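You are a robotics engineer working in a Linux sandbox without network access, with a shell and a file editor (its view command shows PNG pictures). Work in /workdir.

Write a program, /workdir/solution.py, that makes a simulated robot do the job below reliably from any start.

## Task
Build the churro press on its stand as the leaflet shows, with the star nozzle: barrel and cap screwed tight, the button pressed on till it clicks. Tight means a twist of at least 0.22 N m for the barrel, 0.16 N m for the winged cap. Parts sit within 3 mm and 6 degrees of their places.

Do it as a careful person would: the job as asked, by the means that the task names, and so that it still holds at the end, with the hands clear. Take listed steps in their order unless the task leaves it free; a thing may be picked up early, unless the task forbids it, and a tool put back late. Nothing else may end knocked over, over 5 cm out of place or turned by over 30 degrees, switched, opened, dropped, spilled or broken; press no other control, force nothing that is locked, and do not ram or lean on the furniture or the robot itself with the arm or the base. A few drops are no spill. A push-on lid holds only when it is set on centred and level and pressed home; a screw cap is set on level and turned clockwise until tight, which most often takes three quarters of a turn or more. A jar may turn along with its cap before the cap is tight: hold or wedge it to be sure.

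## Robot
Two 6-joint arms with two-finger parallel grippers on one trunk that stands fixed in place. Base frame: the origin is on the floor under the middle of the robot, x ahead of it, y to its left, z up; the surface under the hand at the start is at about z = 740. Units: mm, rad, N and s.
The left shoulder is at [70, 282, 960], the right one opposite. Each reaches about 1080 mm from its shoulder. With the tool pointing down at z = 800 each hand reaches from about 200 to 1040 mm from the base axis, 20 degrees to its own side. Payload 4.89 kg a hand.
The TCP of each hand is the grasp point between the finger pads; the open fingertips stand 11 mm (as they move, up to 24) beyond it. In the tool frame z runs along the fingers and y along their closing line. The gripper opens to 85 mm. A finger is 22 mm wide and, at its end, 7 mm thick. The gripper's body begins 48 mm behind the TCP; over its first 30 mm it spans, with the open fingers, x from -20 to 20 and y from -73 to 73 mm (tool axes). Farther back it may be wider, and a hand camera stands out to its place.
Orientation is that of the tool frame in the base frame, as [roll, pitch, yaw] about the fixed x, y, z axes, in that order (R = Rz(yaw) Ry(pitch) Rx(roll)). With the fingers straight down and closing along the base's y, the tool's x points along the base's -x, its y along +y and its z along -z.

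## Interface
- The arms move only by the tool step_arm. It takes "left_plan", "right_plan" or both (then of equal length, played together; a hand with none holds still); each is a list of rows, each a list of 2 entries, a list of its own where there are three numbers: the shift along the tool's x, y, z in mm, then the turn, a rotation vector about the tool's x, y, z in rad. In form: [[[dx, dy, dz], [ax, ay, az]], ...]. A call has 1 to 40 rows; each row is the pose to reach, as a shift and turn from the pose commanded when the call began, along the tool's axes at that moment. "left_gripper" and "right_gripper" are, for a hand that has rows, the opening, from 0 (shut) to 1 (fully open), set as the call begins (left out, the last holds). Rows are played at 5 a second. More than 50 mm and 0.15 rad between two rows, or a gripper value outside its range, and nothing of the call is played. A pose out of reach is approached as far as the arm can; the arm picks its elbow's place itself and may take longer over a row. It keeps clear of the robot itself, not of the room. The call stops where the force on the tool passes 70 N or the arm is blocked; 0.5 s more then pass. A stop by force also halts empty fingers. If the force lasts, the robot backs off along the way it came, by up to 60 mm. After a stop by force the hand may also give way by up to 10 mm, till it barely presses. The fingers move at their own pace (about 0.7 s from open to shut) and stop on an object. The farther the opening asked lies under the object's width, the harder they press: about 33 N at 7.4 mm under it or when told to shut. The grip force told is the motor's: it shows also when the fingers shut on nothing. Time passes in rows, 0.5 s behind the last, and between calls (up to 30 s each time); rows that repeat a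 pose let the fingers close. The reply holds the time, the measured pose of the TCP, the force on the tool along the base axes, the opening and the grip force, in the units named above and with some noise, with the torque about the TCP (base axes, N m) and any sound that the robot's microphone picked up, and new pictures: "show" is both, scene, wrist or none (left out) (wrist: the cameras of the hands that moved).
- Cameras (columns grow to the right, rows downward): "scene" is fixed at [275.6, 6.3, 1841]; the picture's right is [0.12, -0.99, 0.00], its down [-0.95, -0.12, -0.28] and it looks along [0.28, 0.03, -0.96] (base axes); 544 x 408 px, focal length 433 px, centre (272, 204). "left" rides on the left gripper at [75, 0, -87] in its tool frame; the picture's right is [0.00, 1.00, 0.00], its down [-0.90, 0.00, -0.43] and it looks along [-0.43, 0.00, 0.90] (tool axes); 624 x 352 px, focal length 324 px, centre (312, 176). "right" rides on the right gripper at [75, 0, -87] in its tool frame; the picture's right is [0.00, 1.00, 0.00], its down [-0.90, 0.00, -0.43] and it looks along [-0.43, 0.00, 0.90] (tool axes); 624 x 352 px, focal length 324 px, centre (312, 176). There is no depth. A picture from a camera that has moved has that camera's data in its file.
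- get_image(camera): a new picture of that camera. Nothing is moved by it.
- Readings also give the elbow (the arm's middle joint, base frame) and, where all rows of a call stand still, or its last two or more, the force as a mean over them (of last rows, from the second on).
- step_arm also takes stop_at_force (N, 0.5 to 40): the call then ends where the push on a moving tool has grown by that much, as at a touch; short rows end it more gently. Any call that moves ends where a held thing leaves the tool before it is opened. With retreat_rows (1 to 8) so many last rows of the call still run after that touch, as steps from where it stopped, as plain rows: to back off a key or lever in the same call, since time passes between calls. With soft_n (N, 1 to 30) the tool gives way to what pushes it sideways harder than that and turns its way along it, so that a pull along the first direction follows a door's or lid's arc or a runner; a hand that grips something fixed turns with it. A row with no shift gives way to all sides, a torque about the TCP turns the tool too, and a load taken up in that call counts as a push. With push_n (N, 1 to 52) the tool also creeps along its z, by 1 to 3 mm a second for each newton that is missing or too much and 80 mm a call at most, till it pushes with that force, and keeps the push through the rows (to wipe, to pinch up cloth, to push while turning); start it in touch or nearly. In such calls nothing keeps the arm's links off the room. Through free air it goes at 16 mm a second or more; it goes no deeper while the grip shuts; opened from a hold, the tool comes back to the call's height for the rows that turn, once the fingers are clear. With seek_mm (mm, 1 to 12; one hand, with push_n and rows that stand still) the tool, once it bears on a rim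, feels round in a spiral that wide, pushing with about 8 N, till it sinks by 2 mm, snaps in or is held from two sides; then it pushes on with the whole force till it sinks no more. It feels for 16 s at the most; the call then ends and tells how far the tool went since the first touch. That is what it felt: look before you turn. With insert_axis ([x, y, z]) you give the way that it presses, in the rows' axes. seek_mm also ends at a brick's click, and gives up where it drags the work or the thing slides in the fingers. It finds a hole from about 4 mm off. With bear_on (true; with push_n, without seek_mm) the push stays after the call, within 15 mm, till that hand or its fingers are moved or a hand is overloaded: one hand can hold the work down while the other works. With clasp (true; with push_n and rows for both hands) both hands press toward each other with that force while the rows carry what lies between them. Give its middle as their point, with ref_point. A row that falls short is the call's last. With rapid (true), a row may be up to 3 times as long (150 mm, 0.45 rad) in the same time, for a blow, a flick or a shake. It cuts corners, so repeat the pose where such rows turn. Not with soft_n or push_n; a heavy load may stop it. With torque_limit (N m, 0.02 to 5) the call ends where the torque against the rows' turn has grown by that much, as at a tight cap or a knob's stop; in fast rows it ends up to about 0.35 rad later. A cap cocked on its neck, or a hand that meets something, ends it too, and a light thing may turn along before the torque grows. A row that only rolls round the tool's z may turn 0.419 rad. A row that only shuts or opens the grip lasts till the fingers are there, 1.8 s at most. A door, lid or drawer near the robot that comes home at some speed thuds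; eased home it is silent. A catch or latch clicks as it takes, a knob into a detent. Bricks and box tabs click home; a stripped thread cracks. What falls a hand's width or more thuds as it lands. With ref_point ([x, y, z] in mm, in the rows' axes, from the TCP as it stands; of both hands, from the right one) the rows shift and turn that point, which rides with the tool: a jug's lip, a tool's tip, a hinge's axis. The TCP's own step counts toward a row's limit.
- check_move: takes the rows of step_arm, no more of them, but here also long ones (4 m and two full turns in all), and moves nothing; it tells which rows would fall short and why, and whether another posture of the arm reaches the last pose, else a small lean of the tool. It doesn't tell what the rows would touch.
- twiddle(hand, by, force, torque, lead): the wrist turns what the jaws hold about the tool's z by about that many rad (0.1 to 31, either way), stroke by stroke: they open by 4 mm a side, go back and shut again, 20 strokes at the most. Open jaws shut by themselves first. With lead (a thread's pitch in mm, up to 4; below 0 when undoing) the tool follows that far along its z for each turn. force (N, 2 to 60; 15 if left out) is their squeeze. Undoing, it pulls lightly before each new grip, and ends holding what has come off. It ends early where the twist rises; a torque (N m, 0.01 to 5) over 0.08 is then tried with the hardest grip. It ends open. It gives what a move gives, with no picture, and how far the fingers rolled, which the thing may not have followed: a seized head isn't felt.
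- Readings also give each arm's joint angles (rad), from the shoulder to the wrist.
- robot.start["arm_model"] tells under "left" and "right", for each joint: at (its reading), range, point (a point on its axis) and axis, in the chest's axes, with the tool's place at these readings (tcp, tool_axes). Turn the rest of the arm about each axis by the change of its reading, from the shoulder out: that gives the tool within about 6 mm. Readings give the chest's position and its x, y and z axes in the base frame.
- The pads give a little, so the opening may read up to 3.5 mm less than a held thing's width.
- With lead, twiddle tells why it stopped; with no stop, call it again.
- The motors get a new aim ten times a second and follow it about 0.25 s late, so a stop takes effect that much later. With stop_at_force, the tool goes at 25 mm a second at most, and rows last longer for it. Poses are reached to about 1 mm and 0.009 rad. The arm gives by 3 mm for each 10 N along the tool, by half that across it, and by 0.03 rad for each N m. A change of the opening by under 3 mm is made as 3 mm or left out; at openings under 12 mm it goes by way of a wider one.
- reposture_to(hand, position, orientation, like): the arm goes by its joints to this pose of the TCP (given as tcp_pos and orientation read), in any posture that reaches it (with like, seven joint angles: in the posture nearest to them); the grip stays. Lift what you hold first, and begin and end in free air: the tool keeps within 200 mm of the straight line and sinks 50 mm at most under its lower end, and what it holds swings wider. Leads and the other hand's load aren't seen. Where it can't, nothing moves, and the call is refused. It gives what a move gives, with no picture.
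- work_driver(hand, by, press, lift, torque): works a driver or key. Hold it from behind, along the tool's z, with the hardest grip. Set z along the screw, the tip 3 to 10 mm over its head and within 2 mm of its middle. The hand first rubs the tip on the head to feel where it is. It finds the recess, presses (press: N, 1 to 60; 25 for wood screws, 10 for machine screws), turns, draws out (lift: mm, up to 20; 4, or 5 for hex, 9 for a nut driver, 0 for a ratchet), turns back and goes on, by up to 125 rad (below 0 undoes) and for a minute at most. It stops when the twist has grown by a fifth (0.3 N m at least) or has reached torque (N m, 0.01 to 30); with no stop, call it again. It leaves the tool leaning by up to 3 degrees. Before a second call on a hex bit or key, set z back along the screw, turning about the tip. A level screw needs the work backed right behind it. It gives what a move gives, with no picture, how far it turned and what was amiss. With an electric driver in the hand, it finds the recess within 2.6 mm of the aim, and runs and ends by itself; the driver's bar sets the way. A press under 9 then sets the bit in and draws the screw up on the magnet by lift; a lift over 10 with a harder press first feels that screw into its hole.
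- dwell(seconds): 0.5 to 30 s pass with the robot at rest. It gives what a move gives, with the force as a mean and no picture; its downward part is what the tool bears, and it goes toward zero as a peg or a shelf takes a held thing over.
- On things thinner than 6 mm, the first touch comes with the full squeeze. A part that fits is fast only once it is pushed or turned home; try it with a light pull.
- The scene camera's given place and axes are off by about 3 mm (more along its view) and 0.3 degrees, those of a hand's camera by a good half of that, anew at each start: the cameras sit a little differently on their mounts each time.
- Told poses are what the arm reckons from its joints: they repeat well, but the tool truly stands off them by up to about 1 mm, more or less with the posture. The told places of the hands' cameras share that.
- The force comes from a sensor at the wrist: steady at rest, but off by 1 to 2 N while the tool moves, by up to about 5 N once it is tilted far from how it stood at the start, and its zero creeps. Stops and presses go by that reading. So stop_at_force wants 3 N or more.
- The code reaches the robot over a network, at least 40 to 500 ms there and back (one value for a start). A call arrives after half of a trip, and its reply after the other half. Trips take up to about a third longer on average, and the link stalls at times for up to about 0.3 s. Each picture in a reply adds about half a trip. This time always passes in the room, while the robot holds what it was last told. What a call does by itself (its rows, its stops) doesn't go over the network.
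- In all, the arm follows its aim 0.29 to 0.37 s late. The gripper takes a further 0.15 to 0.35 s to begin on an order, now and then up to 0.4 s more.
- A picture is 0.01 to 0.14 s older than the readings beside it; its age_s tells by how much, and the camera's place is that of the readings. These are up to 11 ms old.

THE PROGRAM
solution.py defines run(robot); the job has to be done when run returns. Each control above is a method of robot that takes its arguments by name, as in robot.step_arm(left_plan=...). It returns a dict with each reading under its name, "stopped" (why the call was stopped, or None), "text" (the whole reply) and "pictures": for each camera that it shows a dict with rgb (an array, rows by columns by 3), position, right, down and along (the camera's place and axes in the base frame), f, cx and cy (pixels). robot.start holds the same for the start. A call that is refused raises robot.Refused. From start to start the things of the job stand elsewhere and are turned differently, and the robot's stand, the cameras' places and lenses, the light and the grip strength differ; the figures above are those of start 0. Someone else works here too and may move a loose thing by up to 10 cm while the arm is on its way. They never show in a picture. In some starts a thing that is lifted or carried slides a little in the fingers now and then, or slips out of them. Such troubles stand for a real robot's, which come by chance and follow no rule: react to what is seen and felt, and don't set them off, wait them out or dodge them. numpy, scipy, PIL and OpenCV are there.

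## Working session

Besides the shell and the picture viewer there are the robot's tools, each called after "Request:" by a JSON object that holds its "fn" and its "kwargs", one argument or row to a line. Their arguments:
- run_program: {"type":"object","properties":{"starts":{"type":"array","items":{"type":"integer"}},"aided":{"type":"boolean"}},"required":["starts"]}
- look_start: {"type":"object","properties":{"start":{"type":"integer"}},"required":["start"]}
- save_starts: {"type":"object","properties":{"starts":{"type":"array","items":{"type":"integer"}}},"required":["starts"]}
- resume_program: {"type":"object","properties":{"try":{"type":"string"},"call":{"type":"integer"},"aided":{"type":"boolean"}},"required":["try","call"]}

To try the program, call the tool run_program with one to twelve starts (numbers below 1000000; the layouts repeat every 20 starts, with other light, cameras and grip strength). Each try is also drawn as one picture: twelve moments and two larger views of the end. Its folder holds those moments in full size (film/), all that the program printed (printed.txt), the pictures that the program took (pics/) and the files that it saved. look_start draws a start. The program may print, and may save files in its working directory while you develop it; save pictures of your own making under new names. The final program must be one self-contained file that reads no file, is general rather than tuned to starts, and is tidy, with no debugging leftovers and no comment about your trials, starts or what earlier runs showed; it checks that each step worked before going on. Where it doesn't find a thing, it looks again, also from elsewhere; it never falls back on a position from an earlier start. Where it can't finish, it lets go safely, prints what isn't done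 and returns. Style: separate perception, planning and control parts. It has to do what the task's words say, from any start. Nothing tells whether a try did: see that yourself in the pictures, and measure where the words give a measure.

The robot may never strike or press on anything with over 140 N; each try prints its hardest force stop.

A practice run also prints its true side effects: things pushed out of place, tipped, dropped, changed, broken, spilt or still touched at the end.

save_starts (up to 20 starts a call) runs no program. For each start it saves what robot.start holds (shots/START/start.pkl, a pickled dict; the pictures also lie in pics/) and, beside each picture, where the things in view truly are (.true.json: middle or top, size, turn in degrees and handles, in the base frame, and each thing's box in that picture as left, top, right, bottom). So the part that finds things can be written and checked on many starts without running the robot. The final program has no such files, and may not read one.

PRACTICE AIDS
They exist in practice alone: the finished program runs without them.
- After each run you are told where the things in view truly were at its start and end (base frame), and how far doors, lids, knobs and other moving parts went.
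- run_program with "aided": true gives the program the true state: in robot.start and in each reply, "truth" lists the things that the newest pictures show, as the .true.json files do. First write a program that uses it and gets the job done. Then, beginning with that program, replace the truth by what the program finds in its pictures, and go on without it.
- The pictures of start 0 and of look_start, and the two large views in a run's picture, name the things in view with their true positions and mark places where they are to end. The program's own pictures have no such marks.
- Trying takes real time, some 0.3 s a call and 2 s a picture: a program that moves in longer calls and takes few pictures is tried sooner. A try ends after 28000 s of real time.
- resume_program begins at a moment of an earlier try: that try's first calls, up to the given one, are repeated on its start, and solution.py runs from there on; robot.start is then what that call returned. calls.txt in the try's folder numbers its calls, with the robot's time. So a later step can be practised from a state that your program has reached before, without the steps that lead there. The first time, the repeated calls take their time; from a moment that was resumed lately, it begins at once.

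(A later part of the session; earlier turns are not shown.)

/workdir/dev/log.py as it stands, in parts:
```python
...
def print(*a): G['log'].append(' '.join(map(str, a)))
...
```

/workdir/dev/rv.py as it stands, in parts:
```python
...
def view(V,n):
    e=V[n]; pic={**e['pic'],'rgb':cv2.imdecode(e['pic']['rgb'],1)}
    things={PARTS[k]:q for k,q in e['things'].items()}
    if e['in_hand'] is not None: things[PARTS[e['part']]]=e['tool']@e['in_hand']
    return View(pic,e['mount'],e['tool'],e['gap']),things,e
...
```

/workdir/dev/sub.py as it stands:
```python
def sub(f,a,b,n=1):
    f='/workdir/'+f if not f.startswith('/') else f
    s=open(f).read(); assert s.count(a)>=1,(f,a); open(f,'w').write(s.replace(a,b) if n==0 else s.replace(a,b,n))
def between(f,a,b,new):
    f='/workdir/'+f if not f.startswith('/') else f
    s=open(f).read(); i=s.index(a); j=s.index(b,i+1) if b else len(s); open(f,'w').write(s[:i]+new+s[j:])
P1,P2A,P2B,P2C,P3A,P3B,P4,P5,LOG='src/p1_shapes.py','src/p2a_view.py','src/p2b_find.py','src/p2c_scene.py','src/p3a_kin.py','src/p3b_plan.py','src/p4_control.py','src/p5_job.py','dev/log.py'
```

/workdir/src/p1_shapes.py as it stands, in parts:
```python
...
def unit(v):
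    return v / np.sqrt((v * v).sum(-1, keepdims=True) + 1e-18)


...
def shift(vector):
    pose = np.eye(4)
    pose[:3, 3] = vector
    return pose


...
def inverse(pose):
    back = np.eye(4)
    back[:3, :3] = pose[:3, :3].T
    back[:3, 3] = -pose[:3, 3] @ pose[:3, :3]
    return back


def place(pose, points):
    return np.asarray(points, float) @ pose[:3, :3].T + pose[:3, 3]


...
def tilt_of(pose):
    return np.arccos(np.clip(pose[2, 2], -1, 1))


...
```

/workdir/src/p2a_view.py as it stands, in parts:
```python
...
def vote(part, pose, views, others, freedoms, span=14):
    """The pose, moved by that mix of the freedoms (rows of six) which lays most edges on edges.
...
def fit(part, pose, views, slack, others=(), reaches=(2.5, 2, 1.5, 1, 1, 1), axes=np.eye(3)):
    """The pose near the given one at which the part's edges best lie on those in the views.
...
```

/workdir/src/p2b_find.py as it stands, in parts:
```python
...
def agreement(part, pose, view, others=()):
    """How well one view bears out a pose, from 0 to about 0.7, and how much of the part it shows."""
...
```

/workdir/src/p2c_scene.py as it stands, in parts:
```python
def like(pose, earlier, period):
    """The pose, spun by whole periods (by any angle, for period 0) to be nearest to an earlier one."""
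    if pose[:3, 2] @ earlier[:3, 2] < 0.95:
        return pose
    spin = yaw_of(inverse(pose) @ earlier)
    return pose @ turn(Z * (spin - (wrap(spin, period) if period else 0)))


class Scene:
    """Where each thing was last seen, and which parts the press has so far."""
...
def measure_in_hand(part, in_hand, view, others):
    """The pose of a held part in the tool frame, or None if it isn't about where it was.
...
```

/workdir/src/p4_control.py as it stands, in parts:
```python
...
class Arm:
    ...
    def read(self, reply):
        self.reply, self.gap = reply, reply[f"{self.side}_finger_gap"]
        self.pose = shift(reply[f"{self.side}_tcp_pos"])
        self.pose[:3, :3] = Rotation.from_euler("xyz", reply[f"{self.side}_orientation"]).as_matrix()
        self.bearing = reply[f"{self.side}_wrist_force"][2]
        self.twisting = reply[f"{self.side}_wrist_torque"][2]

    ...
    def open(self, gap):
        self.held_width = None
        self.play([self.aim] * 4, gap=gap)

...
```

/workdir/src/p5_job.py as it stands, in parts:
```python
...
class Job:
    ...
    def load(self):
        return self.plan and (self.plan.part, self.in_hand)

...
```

```bash
cd /workdir && cat src/p2c_scene.py src/p3a_kin.py src/p4_control.py
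```

```text
def like(pose, earlier, period):
    """The pose, spun by whole periods (by any angle, for period 0) to be nearest to an earlier one."""
    if pose[:3, 2] @ earlier[:3, 2] < 0.95:
        return pose
    spin = yaw_of(inverse(pose) @ earlier)
    return pose @ turn(Z * (spin - (wrap(spin, period) if period else 0)))


class Scene:
    """Where each thing was last seen, and which parts the press has so far."""
    SEARCH_ORDER = (LEAFLET, STAND, STAR, ROUND_NOZZLE, SQUARE_NOZZLE, CAP, RING, HANDLE, BARREL, PLUNGER, BUTTON, SEAL)
    SEEN = 0.2  # the least agreement that counts as a sighting

    def __init__(self):
        self.table = TABLE_GUESS
        self.poses, self.built = {}, [STAND]
        self.fallen = set()  # the parts that may lie any way

    def things(self, *but):
        return [(part, pose) for part, pose in self.poses.items() if part not in but]

    def missing(self):
        return [part for part in self.SEARCH_ORDER if part not in self.poses]

    def riders(self, stand):
        """The parts that are built on the stand, were it in this pose."""
        return [(part, stand @ inverse(self.poses[STAND]) @ self.poses[part]) for part in self.built[1:]]

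    def note(self, part, pose):
        """Record a pose. What is built on the stand goes along with it."""
        if part in self.poses:
            pose = like(pose, self.poses[part], part.period)
            self.poses.update(self.riders(pose) if part is STAND else ())
        self.poses[part] = pose

    def find(self, part, views):
        """Look for a part anywhere in the views."""
        if part is STAND:
            return self.find_stand(views)
        others, guesses = self.things(part), [self.grounded(part, self.poses[part])] if part in self.poses else []
        setting = views, others, self.table
        pose, score, merit = likeliest(part, candidates(part, *setting, guesses), *setting)
        if part in self.fallen:
            leaning = likeliest(part, candidates(part, *setting, guesses, propped=True), *setting)
            pose, score = leaning[:2] if leaning[2] > merit + 0.05 else (pose, score)
        if score < self.SEEN:
            return False
        self.note(part, pose)
        if part is SEAL and SEAL_REST not in self.poses and self.find_rest(views):
            self.find(SEAL, views)
        return True

    def grounded(self, part, pose):
        """The pose, set right on the table if it is nearly there."""
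        on_table = part.resting(pose, self.table)
        return on_table if abs(on_table[2, 3] - pose[2, 3]) < 4 else pose

    def find_stand(self, views):
        """Look for the stand, much of which is hidden once parts are built on it."""
        others, known = self.things(*self.built), self.poses.get(STAND)
        setting = views, others, self.table
        pose = likeliest(STAND, candidates(STAND, *setting, [] if known is None else [known], least=0.05), *setting)[0]
        if pose is None:
            return False
        others += self.riders(pose)
        pose = settle(STAND, pose, views, others)
        if joint_agreement(STAND, pose, views, others) < self.SEEN:
            return False
        self.note(STAND, pose)
        if known is None or not alike(STAND, pose, known):
            self.read_lettering(views)
        return True

    def take_stock(self, views):
        """Look for everything whose place isn't known."""
        for part in self.missing():
            self.find(part, views)

    def find_rest(self, views):
        """Look for the wooden rest under the seal."""
        others, spot = self.things(SEAL), [*self.poses[SEAL][:2, 3], self.table]
        poses = [settle(SEAL_REST, upright(spot, yaw), views, others) for yaw in np.arange(12) * 15 * DEG]
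        pose, score, _ = likeliest(SEAL_REST, poses, views, others, self.table)
        if score > self.SEEN / 2:
            self.poses[SEAL_REST] = pose
        return SEAL_REST in self.poses

    def read_lettering(self, views):
        """Turn the stand's frame so that its x runs along the white lettering on it."""
        strip = np.array(list(product(np.arange(-24, 25, 2), np.arange(-60, -49, 2), [16.1])))

        def brightness(pose):
            points = place(pose, strip)
            greys = [v.at(v.light, v.project(points))[v.shows(points, self.things())] for v in views]
            return np.concatenate([*greys, [0]]).mean()

        self.poses[STAND] = max((self.poses[STAND] @ turn(Z * k * STAND.period) for k in range(6)), key=brightness)

    def axis(self, part):
        """The middle of the top of a part of the press. Only the plunger has much play."""
        centre = self.poses[STAND][:2, 3]
        offset = place(self.poses[part], Z * part.height)[:2] - centre
        return centre + offset / max(1, np.linalg.norm(offset) / (8 if part is PLUNGER else 1.2))

    def seat(self, part, on=None):
        """Where a part belongs. Cap and handle lie along the lettering, as in the leaflet."""
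        base, guide = self.poses[STAND], self.poses[CAP if part is HANDLE else STAND]
        return upright([*self.axis(on or GOES_ON[part]), base[2, 3] + SEAT[part]], yaw_of(guide))

    def top(self):
        """The height of the press so far."""
        return self.poses[STAND][2, 3] + max(SEAT[part] + part.height for part in self.built)

    def measure_press(self, view):
        """Measure closely where the stand is, and then what of the press shows on top."""
        for part in (STAND, *(part for part in self.built[1:] if part in GOES_ON.values() or part in KEYED)):
            others = self.things(part)
            slack = (10, 10, 2.0, 0.002, 0.002, 0.2) if part is STAND else (3, 3, 0.02, 3e-4, 3e-4, 0.1)
            pose = settle(part, self.poses[part], [view], others, slack, 10 if part is STAND else 2)
            if agreement(part, pose, view, others)[0] > self.SEEN:
                self.note(part, pose)
            elif part is STAND:
                return False
        return True

    def measure_on_press(self, part, view, heights):
        """Look for a part that was set on the press, at about one of these heights over its seat."""
        others, seat = self.things(part), self.seat(part)
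        spin = turn(Z * (yaw_of(self.poses[part]) - yaw_of(seat)))
        freedoms = np.diag([4, 4, 0, 0, 0, 0.15 * (part.period > 0)])[[0, 1, 5]]
        starts = [vote(part, raised(seat, height) @ spin, [view], others, freedoms) for height in heights]
        poses = [fit(part, start, [view], (3, 3, 2, 0.03, 0.03, 0.3), others) for start in starts]
        pose, score = max(((p, agreement(part, p, view, others)[0]) for p in poses), key=lambda pair: pair[1])
        if score > self.SEEN:
            self.poses[part] = pose
        return score > self.SEEN

    def sits(self, part, pose, height):
        """Whether a pose has the part upright on its axis, and at most so high over its seat."""
        offset = place(pose, part.middle) - place(self.seat(part), part.middle)
        return (np.hypot(offset[0], offset[1]) < 2.3 + part.height / 100 and -3 < offset[2] < height
                and tilt_of(pose) < 5 * DEG)


def measure_in_hand(part, in_hand, view, others):
    """The pose of a held part in the tool frame, or None if it isn't about where it was.

    What a picture tells less well, its depth and a flat part's tilt, stays as given unless it has plainly slid.
    """
    axes, pose, long = view.tool[:3, :3], view.tool @ in_hand, part.height > 100
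    lever = np.cross(axes[:, 1], place(pose, part.middle) - view.tool[:3, 3] - 12 * axes[:, 2])
    level = unit(np.cross(axes[:, 1], Z))
    down = np.cross(axes[:, 1], level)
    slides = [np.r_[4 * level, 0, 0, 0], np.r_[9 * down, 0, 0, 0]]
    turns = [0.12 * np.r_[lever, axes[:, 1]]] + [np.r_[0, 0, 0, 0.2 * pose[:3, 2]]] * (part.period > 0)
    starts = [pose] + [vote(part, shift(down * sunk) @ pose, [view], others, [*slides, turning], 24)
                       for turning in turns for sunk in ((0, 14, 28) if long else (0,))]
    poses = [fit(part, start, [view], (3, 1, 3, 0.01, 0.05, 0.03), others, axes=axes) for start in starts]
    found, score = max(((p, agreement(part, p, view, others)[0]) for p in poses), key=lambda pair: pair[1])
    if score < Scene.SEEN:
        return None
    pose, ends = like(pose, found, 0), np.outer([0, part.height], Z)
    lift = np.abs((found[2, :3] - pose[2, :3]) @ part.corners.T).max()
    if np.linalg.norm(place(found, ends) - place(pose, ends), axis=1).max() + lift < 1.4 + part.radius / 50:
        tilts = (0.003, 0.01) if long else (1e-4, 1e-4)
        found = fit(part, pose, [view], (0.5, 0.5, 0.01, *tilts, 0.03), others, axes=axes)
    return inverse(view.tool) @ found


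# ======================================================================================
# Planning: reach, clearance, paths and grasps
# ======================================================================================

class Kinematics:
    """Closed-form model of one arm in its working posture: elbow up, wrist pointing outward."""
    TWIST_LIMIT = 168 * DEG
    STRETCH_MARGIN, LEAST_STRETCH = 10.0, 190.0
    KEEP_OFF = 220.0  # from the other arm's parked hand

    def __init__(self, model, chest):
        point, axis = np.array(model["point"]) + chest, np.array(model["axis"])

        def span(a, b):
            return np.linalg.norm(np.cross(point[b] - point[a], axis[1]))

        self.base = point[0]
        self.neighbour = self.base[:2] * [1, -1] + [250, 0]
        self.upper, self.fore = span(1, 3), span(3, 4)
        self.side_offset = (point[6] - point[0]) @ axis[1]
        self.wrist_offset = abs((point[6] - point[5]) @ axis[5])
        self.tool_length = abs((np.array(model["tcp"]) + chest - point[5]) @ axis[6])

    def wrist(self, position, approach):
        """The wrist's middle, the normal of the arm's plane and the wrist's outward axis."""
        middle = position - self.tool_length * approach
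        out = middle - self.base
        radius = np.maximum(np.hypot(out[..., 0], out[..., 1]), abs(self.side_offset) + 1)
        azimuth = np.arctan2(out[..., 1], out[..., 0]) - np.arcsin(self.side_offset / radius)
        normal = np.stack([-np.sin(azimuth), np.cos(azimuth), np.zeros_like(azimuth)], -1)
        return middle, normal, unit(np.cross(approach, normal))

    def twist(self, poses):
        """Angle of the last joint, anticlockwise from behind the tool; 0 with the camera inward."""
        _, _, outward = self.wrist(poses[..., :3, 3], poses[..., :3, 2])
        return np.arctan2((outward * poses[..., :3, 1]).sum(-1) * -1, -(outward * poses[..., :3, 0]).sum(-1))

    def pose(self, position, approach, twist):
        _, _, outward = self.wrist(position, approach)
        ahead = np.cos(twist) * outward + np.sin(twist) * np.cross(outward, approach)
        return frame(position, np.cross(ahead, approach), approach)

    def joints(self, poses):
        """Places of the elbow and the three wrist joints, and whether each pose is in reach."""
        approach = poses[:, :3, 2]
        third, normal, outward = self.wrist(poses[:, :3, 3], approach)
        second = third - self.wrist_offset * outward
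        first = second - self.side_offset * normal
        stretch = np.linalg.norm(first - self.base, axis=1)
        along = unit(first - self.base)
        foot = (self.upper ** 2 - self.fore ** 2 + stretch ** 2) / (2 * stretch)
        rise = np.sqrt(np.maximum(self.upper ** 2 - foot ** 2, 0))
        elbow = self.base + along * foot[:, None] + np.cross(along, normal) * rise[:, None]
        ahead = (np.cross(normal, Z) * (first - self.base)).sum(1)
        apart = np.linalg.norm(np.array([first, second, third, poses[:, :3, 3]])[..., :2] - self.neighbour, axis=2).min(0)
        reached = ((self.LEAST_STRETCH < stretch) & (stretch < self.upper + self.fore - self.STRETCH_MARGIN)
                   & (ahead > 120) & (apart > self.KEEP_OFF)
                   & (np.abs((approach * normal).sum(1)) < 0.92) & (np.abs(self.twist(poses)) < self.TWIST_LIMIT))
        return (elbow, first, second, third), reached

    def reaches(self, *poses):
        return self.joints(np.array(poses))[1].all()

    def blend(self, start, end, share):
        """A pose on the straight way from start to end that keeps the last joint in its range."""
        mix = start * (1 - share) + end * share
        return self.pose(mix[:3, 3], unit(mix[:3, 2]), self.twist(start) * (1 - share) + self.twist(end) * share)

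    def between(self, start, end, step, angle_step):
        """Poses from after start to end, no farther apart than the steps."""
        swing = np.arccos(np.clip(start[:3, 2] @ end[:3, 2], -1, 1))
        count = int(np.ceil(max(np.linalg.norm(end[:3, 3] - start[:3, 3]) / step, swing / angle_step, 1e-6)))
        while True:
            poses = [self.blend(start, end, share) for share in np.arange(count + 1) / count]
            cosine = min((np.trace(a[:3, :3].T @ b[:3, :3]) - 1) / 2 for a, b in zip(poses, poses[1:]))
            excess = np.arccos(np.clip(cosine, -1, 1)) / angle_step
            if excess <= 1:
                return poses[1:]
            count = int(count * excess) + 1


# ======================================================================================
# Control: one arm with its gripper and camera
# ======================================================================================

class Mishap(Exception):
    """A step went otherwise than planned."""


class Arm:
    """Moves one hand through poses of the base frame, and keeps its latest readings."""
    ROWS = 20
    GIVE = 0.4  # mm by which the arm gives for each newton of a push
    SLOP = np.repeat([0.6, 0.005], 3)  # by how much a pose is reached otherwise than commanded

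    def __init__(self, robot, side):
        self.robot, self.side = robot, side
        self.kinematics = Kinematics(robot.start["arm_model"][side], np.array(robot.start["chest position"]))
        self.read(robot.start)
        self.aim = self.pose
        self.pictures = [robot.start["pictures"][side]]
        self.mount = told_mount(self.pictures[0], self.pose)
        self.held_width = None
        self.heard = ""

    def read(self, reply):
        self.reply, self.gap = reply, reply[f"{self.side}_finger_gap"]
        self.pose = shift(reply[f"{self.side}_tcp_pos"])
        self.pose[:3, :3] = Rotation.from_euler("xyz", reply[f"{self.side}_orientation"]).as_matrix()
        self.bearing = reply[f"{self.side}_wrist_force"][2]
        self.twisting = reply[f"{self.side}_wrist_torque"][2]

    def play(self, poses, gap=None, **options):
        """Play poses as rows. Returns why they were cut short, or None."""
        if gap is not None:
            options[f"{self.side}_gripper"] = gap / FULL_GAP
        for first in range(0, len(poses), self.ROWS):
            batch = np.array(poses[first:first + self.ROWS])
            options[f"{self.side}_plan"] = [[row[:3, 3].tolist(), rotvec_of(row).tolist()] for row in inverse(self.aim) @ batch]
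            try:
                self.read(self.robot.step_arm(**options))
            except self.robot.Refused as refusal:
                raise Mishap(f"a move was refused: {refusal}") from None
            lag = np.r_[batch[-1, :3, 3] - self.pose[:3, 3], rotvec_of(batch[-1] @ inverse(self.pose))]
            self.aim = nudged(self.pose, np.clip(lag, -self.SLOP, self.SLOP), self.pose[:3, 3])
            stop = self.reply["stopped"]
            self.heard += self.reply["text"].partition("heard")[2]
            if self.held_width and ("left the tool" in (stop or "") or self.gap < self.held_width / 2):
                self.held_width = None
                raise Mishap("it slipped out of the fingers")
            if stop:
                return stop
        return None

    def rows(self, goals, step):
        poses = [self.aim]
        for goal in goals:
            poses += self.kinematics.between(poses[-1], goal, step, 0.14)
        return poses[1:]

    def move(self, *goals, step=30.0, gap=None):
        """Go straight from goal to goal through free air. If that fails, go back the way it came."""
        way = [self.aim, *self.rows(goals, step)]
        stop = self.play(way[1:], gap)
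        if stop or np.linalg.norm(self.pose[:3, 3] - goals[-1][:3, 3]) > 8:
            got = np.argmin([np.abs((pose - self.pose) / [1, 1, 1, 200]).sum() for pose in way])
            self.play(self.rows(way[got::-1], step))
            raise Mishap(f"the arm didn't get where it was sent: {stop or 'it fell short'}")

    def touch(self, goal, force=4.0, step=2.0):
        """Go slowly towards a goal. Returns whether something was met on the way."""
        return self.play(self.rows([goal], step), stop_at_force=force) is not None

    def push(self, force, seek=None):
        """Push straight down and ease off; with seek, feel round that far for an opening first."""
        options = {"seek_mm": seek, "insert_axis": (-self.aim[2, :3]).tolist()} if seek else {}
        self.play([self.aim] * 8, push_n=force, **options)
        self.play([raised(self.aim, self.GIVE * max(self.bearing, 0))] * 2)

    def screw(self, axis, angle, step, **options):
        """Turn clockwise about an upright axis. Returns how far the hand turned."""
        start, count = self.pose, int(np.ceil(abs(angle) / step))
        twist = self.kinematics.twist(start)
        self.play([nudged(self.aim, np.r_[0, 0, 0, -Z * angle * (k + 1) / count], axis) for k in range(count)], **options)
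        return twist - self.kinematics.twist(self.pose)

    def shut(self, width):
        """Close on something of about this width."""
        self.play([self.aim] * 6, gap=0.0)
        if not width - 4.5 < self.gap < width + 2.5:
            raise Mishap(f"the fingers closed to {self.gap:.0f} mm instead of {width:.0f}")
        self.held_width = width

    def open(self, gap):
        self.held_width = None
        self.play([self.aim] * 4, gap=gap)

    def wait(self, seconds):
        self.read(self.robot.dwell(seconds=seconds))

    def steady_twisting(self):
        """The torque about the upright, as the mean of a few readings at rest."""
        readings = []
        for _ in range(4):
            self.wait(0.5)
            readings.append(self.twisting)
        return np.mean(readings)

    def picture(self):
        self.play([self.aim], show="wrist")
        return self.reply["pictures"][self.side]

    def sight(self, tool, gap):
        return Sight(self.pictures[0], self.mount, tool, gap)

    def look(self):
        picture = self.picture()
        return View(picture, self.mount, self.pose, self.gap)

    def calibrate(self):
        """Measure the camera's true place on the open fingers. Returns whether they were made out."""
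        self.pictures.append(self.picture())
        mount, match = true_mount(self.pictures, self.mount)
        if match > 0.45:
            self.mount = mount
        return match > 0.45
```

```bash
cd /workdir && cat dev/log.py dev/sub.py dev/st.py dev/rv.py dev/t10.py dev/show.py; ls dev
```

```text
# ---- dev logging
import time as _time, pickle as _pickle, traceback as _tb
np.set_printoptions(precision=1, suppress=True, linewidth=200)
NAMES = {'churro press stand': STAND, 'nozzle ring': RING, 'star nozzle': STAR, 'white seal': SEAL, 'barrel': BARREL, 'plunger': PLUNGER,
         'winged cap': CAP, 'wooden handle': HANDLE, 'black button': BUTTON, 'seal rest': SEAL_REST, 'round nozzle': ROUND_NOZZLE, 'square nozzle': SQUARE_NOZZLE}
G = dict(n=0, pics=0, truth={}, job=None, t=0, shots=[], moved={})
_print = print; G['log'] = []
def print(*a): G['log'].append(' '.join(map(str, a)))
def _say(*a): print(f"[{G['n']} p{G['pics']} t{G['t']:.0f}]", *a)
def _err(part, pose):
    t = G['truth'].get(part)
    if not t: return ''
    return f"err{place(pose, part.middle) - t['centre']} tilt{np.degrees(tilt_of(pose)):.0f}/{t['tilt']}"
class _Robot:
    def __init__(s, r): s.r = r; s.start = r.start; s.Refused = r.Refused
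    def __getattr__(s, k):
        f = getattr(s.r, k)
        def call(**kw):
            if G['n'] > 700: raise RuntimeError('too many calls')
            o = f(**kw); G['n'] += 1; G['t'] = o.get('t', G['t'])
            if o.get('pictures'):
                G['pics'] += 1
                job = G['job']
                for t in o.get('truth') or []:
                    p = NAMES.get(t['name'])
                    if not p: continue
                    old = G['truth'].get(p)
                    if old and p is not G.get('part') and p not in job.scene.built[1:] and np.linalg.norm(np.subtract(old['centre'], t['centre'])) > 4: _say('  OTHER MOVED', p.name, old['centre'], t['centre'])
                    G['truth'][p] = t
            x = o['text'].partition('heard')[2].split('\n')[0]
            st = (o['stopped'] or '').split(';')[0]
            if x or (st and 'as was asked' not in st and 'amount asked' not in st) or 'seek_mm' in kw:
                _say('  !', st, x, ' | '.join(l for l in o['text'].split('\n') if 'first touch' in l)[-30:] if 'seek_mm' in kw else '')
            return o
        return call
def _wrap(cls, name, after):
    f = getattr(cls, name) if isinstance(cls, type) else globals()[name]
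    def g(*a, **k):
        t0 = _time.process_time(); r = f(*a, **k); G['dt'] = _time.process_time() - t0
        after(r, *a, **k); return r
    if isinstance(cls, type): setattr(cls, name, g)
    else: globals()[name] = g
def _keep(kind, part, views, **kw):
    G['shots'].append(dict(kind=kind, part=part.name, n=G['n'], pics=[v.number for v in views], truth=G['truth'].get(part), **kw))
_look = Arm.look
def _look2(s):
    v = _look(s); v.number = G['pics']
    G.setdefault('views', {})[v.number] = dict(pic={**s.reply['pictures'][s.side], 'rgb': cv2.imencode('.png', s.reply['pictures'][s.side]['rgb'])[1]}, mount=s.mount, tool=s.pose, gap=s.gap,
        things={p.name: q for p, q in G['job'].scene.poses.items()}, built=[p.name for p in G['job'].scene.built], truth=s.reply.get('truth'), table=G['job'].scene.table,
        part=G['part'].name if G.get('part') else None, in_hand=G['job'].in_hand if G['job'].plan else None)
    return v
Arm.look = _look2
def _sc(s, part, view, held=()): return agreement(part, s.poses[part], view, [*s.things(part), *held])[0] if part in s.poses else -1
_wrap(Scene, 'find', lambda r, s, part, views: len(views) == 1 and _say(' find', part.name, r, f"{_sc(s, part, views[0]):.2f}", _err(part, s.poses[part]) if r else '', f"{G['dt']:.1f}s"))
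_wrap(Scene, 'take_stock', lambda r, s, views: _say('stock missing', [p.name for p in s.missing()], 'rest' if SEAL_REST in s.poses else 'NOREST', f"{G['dt']:.1f}s",
      [(p.name, _err(p, q)) for p, q in s.poses.items() if p in G['truth'] and np.linalg.norm(place(q, p.middle) - G['truth'][p]['centre']) > 6],
      'standyaw', round(np.degrees(yaw_of(s.poses[STAND]))) if STAND in s.poses else None, G['truth'].get(STAND, {}).get('yaw')))
_wrap(Scene, 'measure_press', lambda r, s, view: _say(' base', r, f"{_sc(s, STAND, view):.2f} {_err(STAND, s.poses[STAND])}", *[f"| {p.name[-6:]} {_sc(s, p, view):.2f} {s.poses[p][:2, 3] - s.poses[STAND][:2, 3]}" for p in s.built[1:] if p not in (STAR, SEAL)]))
_wrap(Scene, 'measure_on_press', lambda r, s, part, view, h: _say(' seated', part.name, r, f"{_sc(s, part, view):.2f}", s.poses[part][:3, 3] - s.seat(part)[:3, 3] if r else '', _err(part, s.poses[part]) if r else ''))
def _ih(r, part, in_hand, view, others):
    if r is None: return _say(' hand NONE')
    d = r @ inverse(in_hand)
    _say(' hand' if abs(r[2, 3] - in_hand[2, 3]) < 0.3 and np.abs(rotvec_of(d)[:2]).max() < 0.004 else ' hand SLID', f"{agreement(part, view.tool @ r, view, others)[0]:.2f}", 'd', r[:3, 3] - in_hand[:3, 3], np.degrees(rotvec_of(d)), _err(part, view.tool @ r))
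_wrap(None, 'measure_in_hand', _ih)
_wrap(Planner, 'transfer', lambda r, s, part, *a, **k: _say(' plan', r and (r.side, r.into_press, 'lean%.0f' % np.degrees(np.arccos(-(s.scene.poses[part] @ r.grasp)[2, 2].clip(-1, 1))), r.goal[:3, 3]), f"{G['dt']:.1f}s"))
_wrap(Arm, 'shut', lambda r, s, w: _say(' shut', s.gap, s.reply[s.side + '_grasp_force']))
_wrap(Arm, 'touch', lambda r, s, goal, **k: G['job'].plan and _say(' touch', r, 'h%.1f' % G['job'].height() if G['job'].plan.into_press else 'z%.1f' % (s.pose @ G['job'].in_hand)[2, 3], np.array(s.reply[s.side + '_wrist_force'])))
_wrap(Arm, 'screw', lambda r, s, axis, angle, step, **k: angle > 0 and _say(' screw %.2f/%.2f' % (r, angle), 'M', s.twisting, 'h%.1f' % G['job'].height(), np.array(s.reply[s.side + '_wrist_force']), 'STOP' if s.reply['stopped'] else ''))
_wrap(Arm, 'push', lambda r, s, *a, **k: G['job'].plan and _say(' push', a, k, s.bearing, 'h%.1f' % G['job'].height()))
_wrap(Arm, 'calibrate', lambda r, s: r or _say('CALIBRATION FAILED', s.side))
_move = Arm.move
def _move2(s, *goals, **k):
    try: return _move(s, *goals, **k)
    except Mishap as m:
        if 'get where' in str(m):
            _say('SHORT', s.side, 'goal', goals[-1][:3, 3], (goals[-1][:3, 2] * 100).round(), 'twist', np.degrees(s.kinematics.twist(goals[-1])).round(), 'at', s.pose[:3, 3], 'q', np.degrees(s.reply[s.side + '_joint angles']), 'elbow', s.reply[s.side + '_elbow'], '|', ' / '.join(l for l in s.reply['text'].split('\n') if not l.startswith(('left', 'right', 'chest', 't:')))[:400])
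            G['short'] = G.get('short', 0) + 1
            if G['short'] > 4: raise RuntimeError('often short')
        raise
Arm.move = _move2
_work = Job.work
def _work2(s, part, *a): G['part'] = part; _say('==', part.name); return _work(s, part, *a)
Job.work = _work2
_init = Job.__init__
def _init2(s, robot): G['job'] = s; _init(s, robot)
Job.__init__ = _init2
_run = run
def run(robot):
    try: _run(_Robot(robot))
    except Exception: print(_tb.format_exc()); G['exc'] = _tb.format_exc().strip().split('\n')[-1]
    _pickle.dump(G.get('views'), open('views.pkl', 'wb'))
    _say('END', 'built', len(G['job'].scene.built), 'cpu %.0f' % _time.process_time(), G.get('exc', ''))
    with open('log.txt', 'w') as f: f.write('\n'.join(G['log']) + '\n')
    _print('\n'.join(l[:110] for l in G['log'] if not l.startswith(('[', 'Traceback', 'The churro')) or 'END' in l)[-260:])
def sub(f,a,b,n=1):
    f='/workdir/'+f if not f.startswith('/') else f
    s=open(f).read(); assert s.count(a)>=1,(f,a); open(f,'w').write(s.replace(a,b) if n==0 else s.replace(a,b,n))
def between(f,a,b,new):
    f='/workdir/'+f if not f.startswith('/') else f
    s=open(f).read(); i=s.index(a); j=s.index(b,i+1) if b else len(s); open(f,'w').write(s[:i]+new+s[j:])
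P1,P2A,P2B,P2C,P3A,P3B,P4,P5,LOG='src/p1_shapes.py','src/p2a_view.py','src/p2b_find.py','src/p2c_scene.py','src/p3a_kin.py','src/p3b_plan.py','src/p4_control.py','src/p5_job.py','dev/log.py'
# st.py RUNGLOB : notable events
import sys,glob,re
for d in sorted(glob.glob(f'/workdir/runs/{sys.argv[1]}*'),key=lambda d:(d.split('/')[-1][:3],int(d.split('start')[-1]))):
    try: L=open(d+'/log.txt').read().split('\n')
    except FileNotFoundError: continue
    ev=[];part=''
    for l in L:
        m=re.match(r'\[(\d+) p(\d+) t(\d+)\] +(.*)',l)
        if m:
            p,b=m[2],m[4]
            if b.startswith('=='): part=b[3:].split()[-1]
            elif 'OTHER' in b: ev.append(f'{part}@p{p}:'+b[:70])
            elif b.startswith('hand SLID'):
                v=re.findall(r'\[([^\]]*)\]',b); ev.append(f"{part}@p{p}:slid({','.join(v[0].split())};{','.join(v[1].split())})")
            elif b.startswith('hand NONE'): ev.append(f'{part}@p{p}:handNONE')
            elif b.startswith('push') and 'seek' in b: ev.append(f'{part}@p{p}:seek')
            elif b.startswith('find') and 'False' in b: ev.append(f'{part}@p{p}:notfound')
            elif b.startswith('seated') and 'False' in b: ev.append(f'{part}@p{p}:notseated')
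            elif b.startswith('stock') and ('missing []' not in b or 'err' in b): ev.append(b[:110])
            elif b.startswith('!') and 'snap' not in b and 'first touch' not in b and 'sank' not in b: ev.append(f'{part}@p{p}:'+b[:90])
            elif b.startswith('END'): ev.append(f't{m[3]} {b}')
        elif l and not l.startswith('The churro'): ev.append(f'"{l[:80]}"')
    out=[]
    for e in ev:
        if not out or re.sub(r'@p\d+','',out[-1])!=re.sub(r'@p\d+','',e): out.append(e)
    print(d.split('/')[-1],' | '.join(out if len(out)<16 else out[:13]+['...']+out[-2:]))
# replay stored views: exec this, then V=load(run); v,things,e=view(V,n)
import sys,time,glob,pickle,cv2,numpy as np
for f in sorted(glob.glob('/workdir/src/p[123]*.py')): exec(compile(open(f).read(),f,'exec'))
np.set_printoptions(precision=2,suppress=True,linewidth=170)
PARTS={p.name:p for p in (*PRESS,*BYSTANDERS,LEAFLET)}
TN={'churro press stand':STAND,'nozzle ring':RING,'star nozzle':STAR,'white seal':SEAL,'barrel':BARREL,'plunger':PLUNGER,'winged cap':CAP,'wooden handle':HANDLE,'black button':BUTTON,'seal rest':SEAL_REST,'round nozzle':ROUND_NOZZLE,'square nozzle':SQUARE_NOZZLE}
def load(run): return pickle.load(open((glob.glob(f'/workdir/runs/{run}/views.pkl')+glob.glob(f'/workdir/runs/{run}*/views.pkl'))[0],'rb'))
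def view(V,n):
    e=V[n]; pic={**e['pic'],'rgb':cv2.imdecode(e['pic']['rgb'],1)}
    things={PARTS[k]:q for k,q in e['things'].items()}
    if e['in_hand'] is not None: things[PARTS[e['part']]]=e['tool']@e['in_hand']
    return View(pic,e['mount'],e['tool'],e['gap']),things,e
def scene_of(e):
    s=Scene(); s.poses={PARTS[k]:q for k,q in e['things'].items()}; s.built=[PARTS[k] for k in e['built']]; s.table=e['table']; return s
def truth(e): return {TN[t['name']]:t for t in e['truth'] or [] if t['name'] in TN}
def draw(view,items,centre=None,size=(624,352),zoom=1,gain=130,others=()):
    im=np.clip(view.colour*gain,0,255).astype(np.uint8)[:,:,::-1].copy(); im[view.clear==0,0]=120
    c=view.project(centre) if centre is not None else view.centre
    h=size if isinstance(size,tuple) else (size,size)
    o=c-np.array(h)/2
    A=np.array([[zoom,0,-o[0]*zoom],[0,zoom,-o[1]*zoom]],float)
    out=cv2.warpAffine(im,A,(int(h[0]*zoom),int(h[1]*zoom)),flags=cv2.INTER_CUBIC)
    for part,pose in items:
        t=Trace(part,pose,view,[o_ for o_ in list(items)+list(others) if o_[0] is not part])
        if len(t.points)<3: continue
        pts,sl,off,w=t.match(pose,1.0)
        for p,ww in zip(view.project(pts),w):
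            cv2.circle(out,tuple(np.round((p-o)*zoom*16).astype(int)),int(16*(1.2 if zoom>1.5 else 0.6)),(0,255,0) if ww>0.25 else (255,0,255),-1,cv2.LINE_AA,4)
    return out[::-1,::-1].copy()
def sheet(ims,cols,out='/workdir/tmp/a.png'):
    ims=list(ims)
    while len(ims)%cols: ims.append(np.zeros_like(ims[0]))
    cv2.imwrite(out,np.vstack([np.hstack(ims[k:k+cols]) for k in range(0,len(ims),cols)]))
exec(open('/workdir/dev/rv.py').read())
import pickle
st=pickle.load(open('/workdir/shots/0/start.pkl','rb'))
kin={s:Kinematics(st['arm_model'][s],np.array(st['chest position'])) for s in ('left','right')}
for run,side,ns in (('027_start4','left',[45]),('027_start5',None,None),('027_start2',None,None)):
    V=load(run)
    L=open(f'/workdir/runs/{run}/log.txt').read()
    import re
    for n in ns or [int(m) for m in re.findall(r'p(\d+) t\d+\]  base',L)]:
        v,T,e=view(V,n); s=scene_of(e); part=PARTS[e['part']]
        sd=side or re.findall(r"plan \('(\w+)'",L[:L.index(f' p{n} ')])[-1]
        pl=Planner(s,kin,{k:(lambda tool,gap:Sight({**e['pic'],'rgb':v.colour},e['mount'],tool,gap)) for k in kin})
        tool=e['tool'].copy(); tool[:2,3]+=s.seat(part)[:2,3]-(tool@e['in_hand'])[:2,3]
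        t=time.time(); b=pl.beside(sd,tool,e['gap'],(part,e['in_hand']))
        print(run,n,part.name,sd,(inverse(tool)@b)[:3,3],'old',(inverse(tool)@e['tool'])[:3,3],round(time.time()-t,2))
        for sp in (b,e['tool'],tool):
            sg=pl.sights[sd](sp,e['gap']); print('      ',[round(sg.skin_shown(p,s.poses[p],s.things(p,part)+[(part,sp@e['in_hand'])])[1],2) for p in (STAND,GOES_ON[part])],end='')
        print()
# show.py RUN:n RUN:n ... (a bare n keeps the run)
exec(open('/workdir/dev/rv.py').read())
ims=[]
for a in sys.argv[1:]:
    if ':' in a: run,a=a.split(':'); V=load(run)
    n=int(a); v,T,e=view(V,n); im=draw(v,list(T.items())); cv2.putText(im,f'{run} {n}',(5,345),0,.6,(0,255,255),2); ims.append(im)
sheet(ims,2 if len(ims)>1 else 1)
collect.py
darm.py
dd.py
dims.py
log.py
pv.py
rv.py
settle.py
show.py
st.py
sub.py
t1.py
t10.py
t11.py
t12.py
t13.py
t2.py
t3.py
t4.py
t5.py
t6.py
t7.py
t8.py
t9.py
tsearch.py
x_reach.py
z.py
```

```bash
cd /workdir && cat > tmp/e.py <<'EOF'
exec(open('/workdir/dev/sub.py').read())
between(P2C,'def measure_in_hand',None,'''def measure_in_hand(part, in_hand, view, others):
    """The pose of a held part in the tool frame, or None if it isn't about where it was.

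    What a picture tells less well, its depth and a flat part's tilt, stays as given unless it has plainly slid.
    """
    axes, pose, long = view.tool[:3, :3], view.tool @ in_hand, part.height > 100
    lever = np.cross(axes[:, 1], place(pose, part.middle) - view.tool[:3, 3] - 12 * axes[:, 2])
    level = unit(np.cross(axes[:, 1], Z))
    down = np.cross(axes[:, 1], level)
    slides = [np.r_[4 * level, 0, 0, 0], np.r_[9 * down, 0, 0, 0]]
    turns = [0.12 * np.r_[lever, axes[:, 1]]] + [np.r_[0, 0, 0, 0.2 * pose[:3, 2]]] * (part.period > 0)
    starts = [pose] + [vote(part, shift(down * sunk) @ pose, [view], others, [*slides, turning], 24)
                       for turning in turns for sunk in ((0, 14, 28) if long and tilt_of(pose) < 0.3 else (0,))]
    poses = [fit(part, start, [view], (3, 1, 3, 0.01, 0.05, 0.03), others, axes=axes) for start in starts]
    found, score = max(((p, agreement(part, p, view, others)[0]) for p in poses), key=lambda pair: pair[1])
    if score < Scene.SEEN:
        return None
    pose, ends = like(pose, found, 0), np.outer([0, part.height], Z)
    steady = fit(part, pose, [view], (0.5, 0.5, 0.01, *((0.003, 0.01) if long else (1e-4, 1e-4)), 0.03), others, axes=axes)
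    lift = np.abs((found[2, :3] - pose[2, :3]) @ part.corners.T).max()
    moved = np.linalg.norm(place(found, ends) - place(pose, ends), axis=1).max() + lift > 1.4 + part.radius / 50
    slid = moved and score > agreement(part, steady, view, others)[0] + 0.07
    return inverse(view.tool) @ (found if slid else steady)
''')
EOF
python3 tmp/e.py; grep -v "^\[.*find\|hand" runs/032_start7/log.txt | sed -n 1,200p | grep -A14 "== barrel" | cut -c1-170; ls runs | tail -30 | tr '\n' ' '
```

```text
[100 p30 t215] == barrel
[100 p30 t215]  plan None 0.0s
[100 p30 t215]  plan None 0.4s
[100 p30 t215]  plan ('right', False, 'lean0', array([ 471.7, -209.6,  767.5])) 0.8s
[104 p31 t228]  plan None 0.0s
[104 p31 t228]  plan None 0.3s
[104 p31 t228]  plan ('right', False, 'lean0', array([ 471.8, -209.8,  767.5])) 0.8s
[110 p32 t243]  shut 46.8 25.5
[116 p34 t252]  touch True z764.7 [-0.1 -0.1 -0.4]
[118 p34 t256]  plan None 0.1s
[118 p34 t256]  plan None 0.4s
[118 p34 t256]  plan ('right', False, 'lean1', array([ 472.3, -209.9,  767.5])) 0.6s
[121 p35 t263]  plan None 0.1s
[121 p35 t263]  plan None 0.4s
[121 p35 t263]  plan ('right', False, 'lean1', array([ 470.5, -207.8,  767.5])) 0.8s
026_start4 026_start5 026_start6 027_start1 027_start2 027_start3 027_start4 027_start5 027_start6 028_start10 028_start11 028_start12 028_start4 028_start6 028_start7 028_start8 028_start9 029_start6 029_start7 030_start7 031_start7 032_start13 032_start14 032_start15 032_start16 032_start17 032_start18 032_start19 032_start6 032_start7 
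```

```bash
cd /workdir && ls runs/032_start7 runs/032_start7/film | head -40; python3 -c "
import json
for t in json.load(open('shots/7/pics/000_scene.true.json')): print(t)" 2>&1 | cut -c1-200 | head -20
```

```text
runs/032_start7:
calls.txt
film
film.png
log.txt
pics
printed.txt
solution.py
views.pkl

runs/032_start7/film:
00_0s.png
01_26s.png
02_73s.png
03_100s.png
04_125s.png
05_184s.png
06_234s.png
07_325s.png
08_404s.png
09_499s.png
10_693s.png
11_756s.png
time_s
things
```

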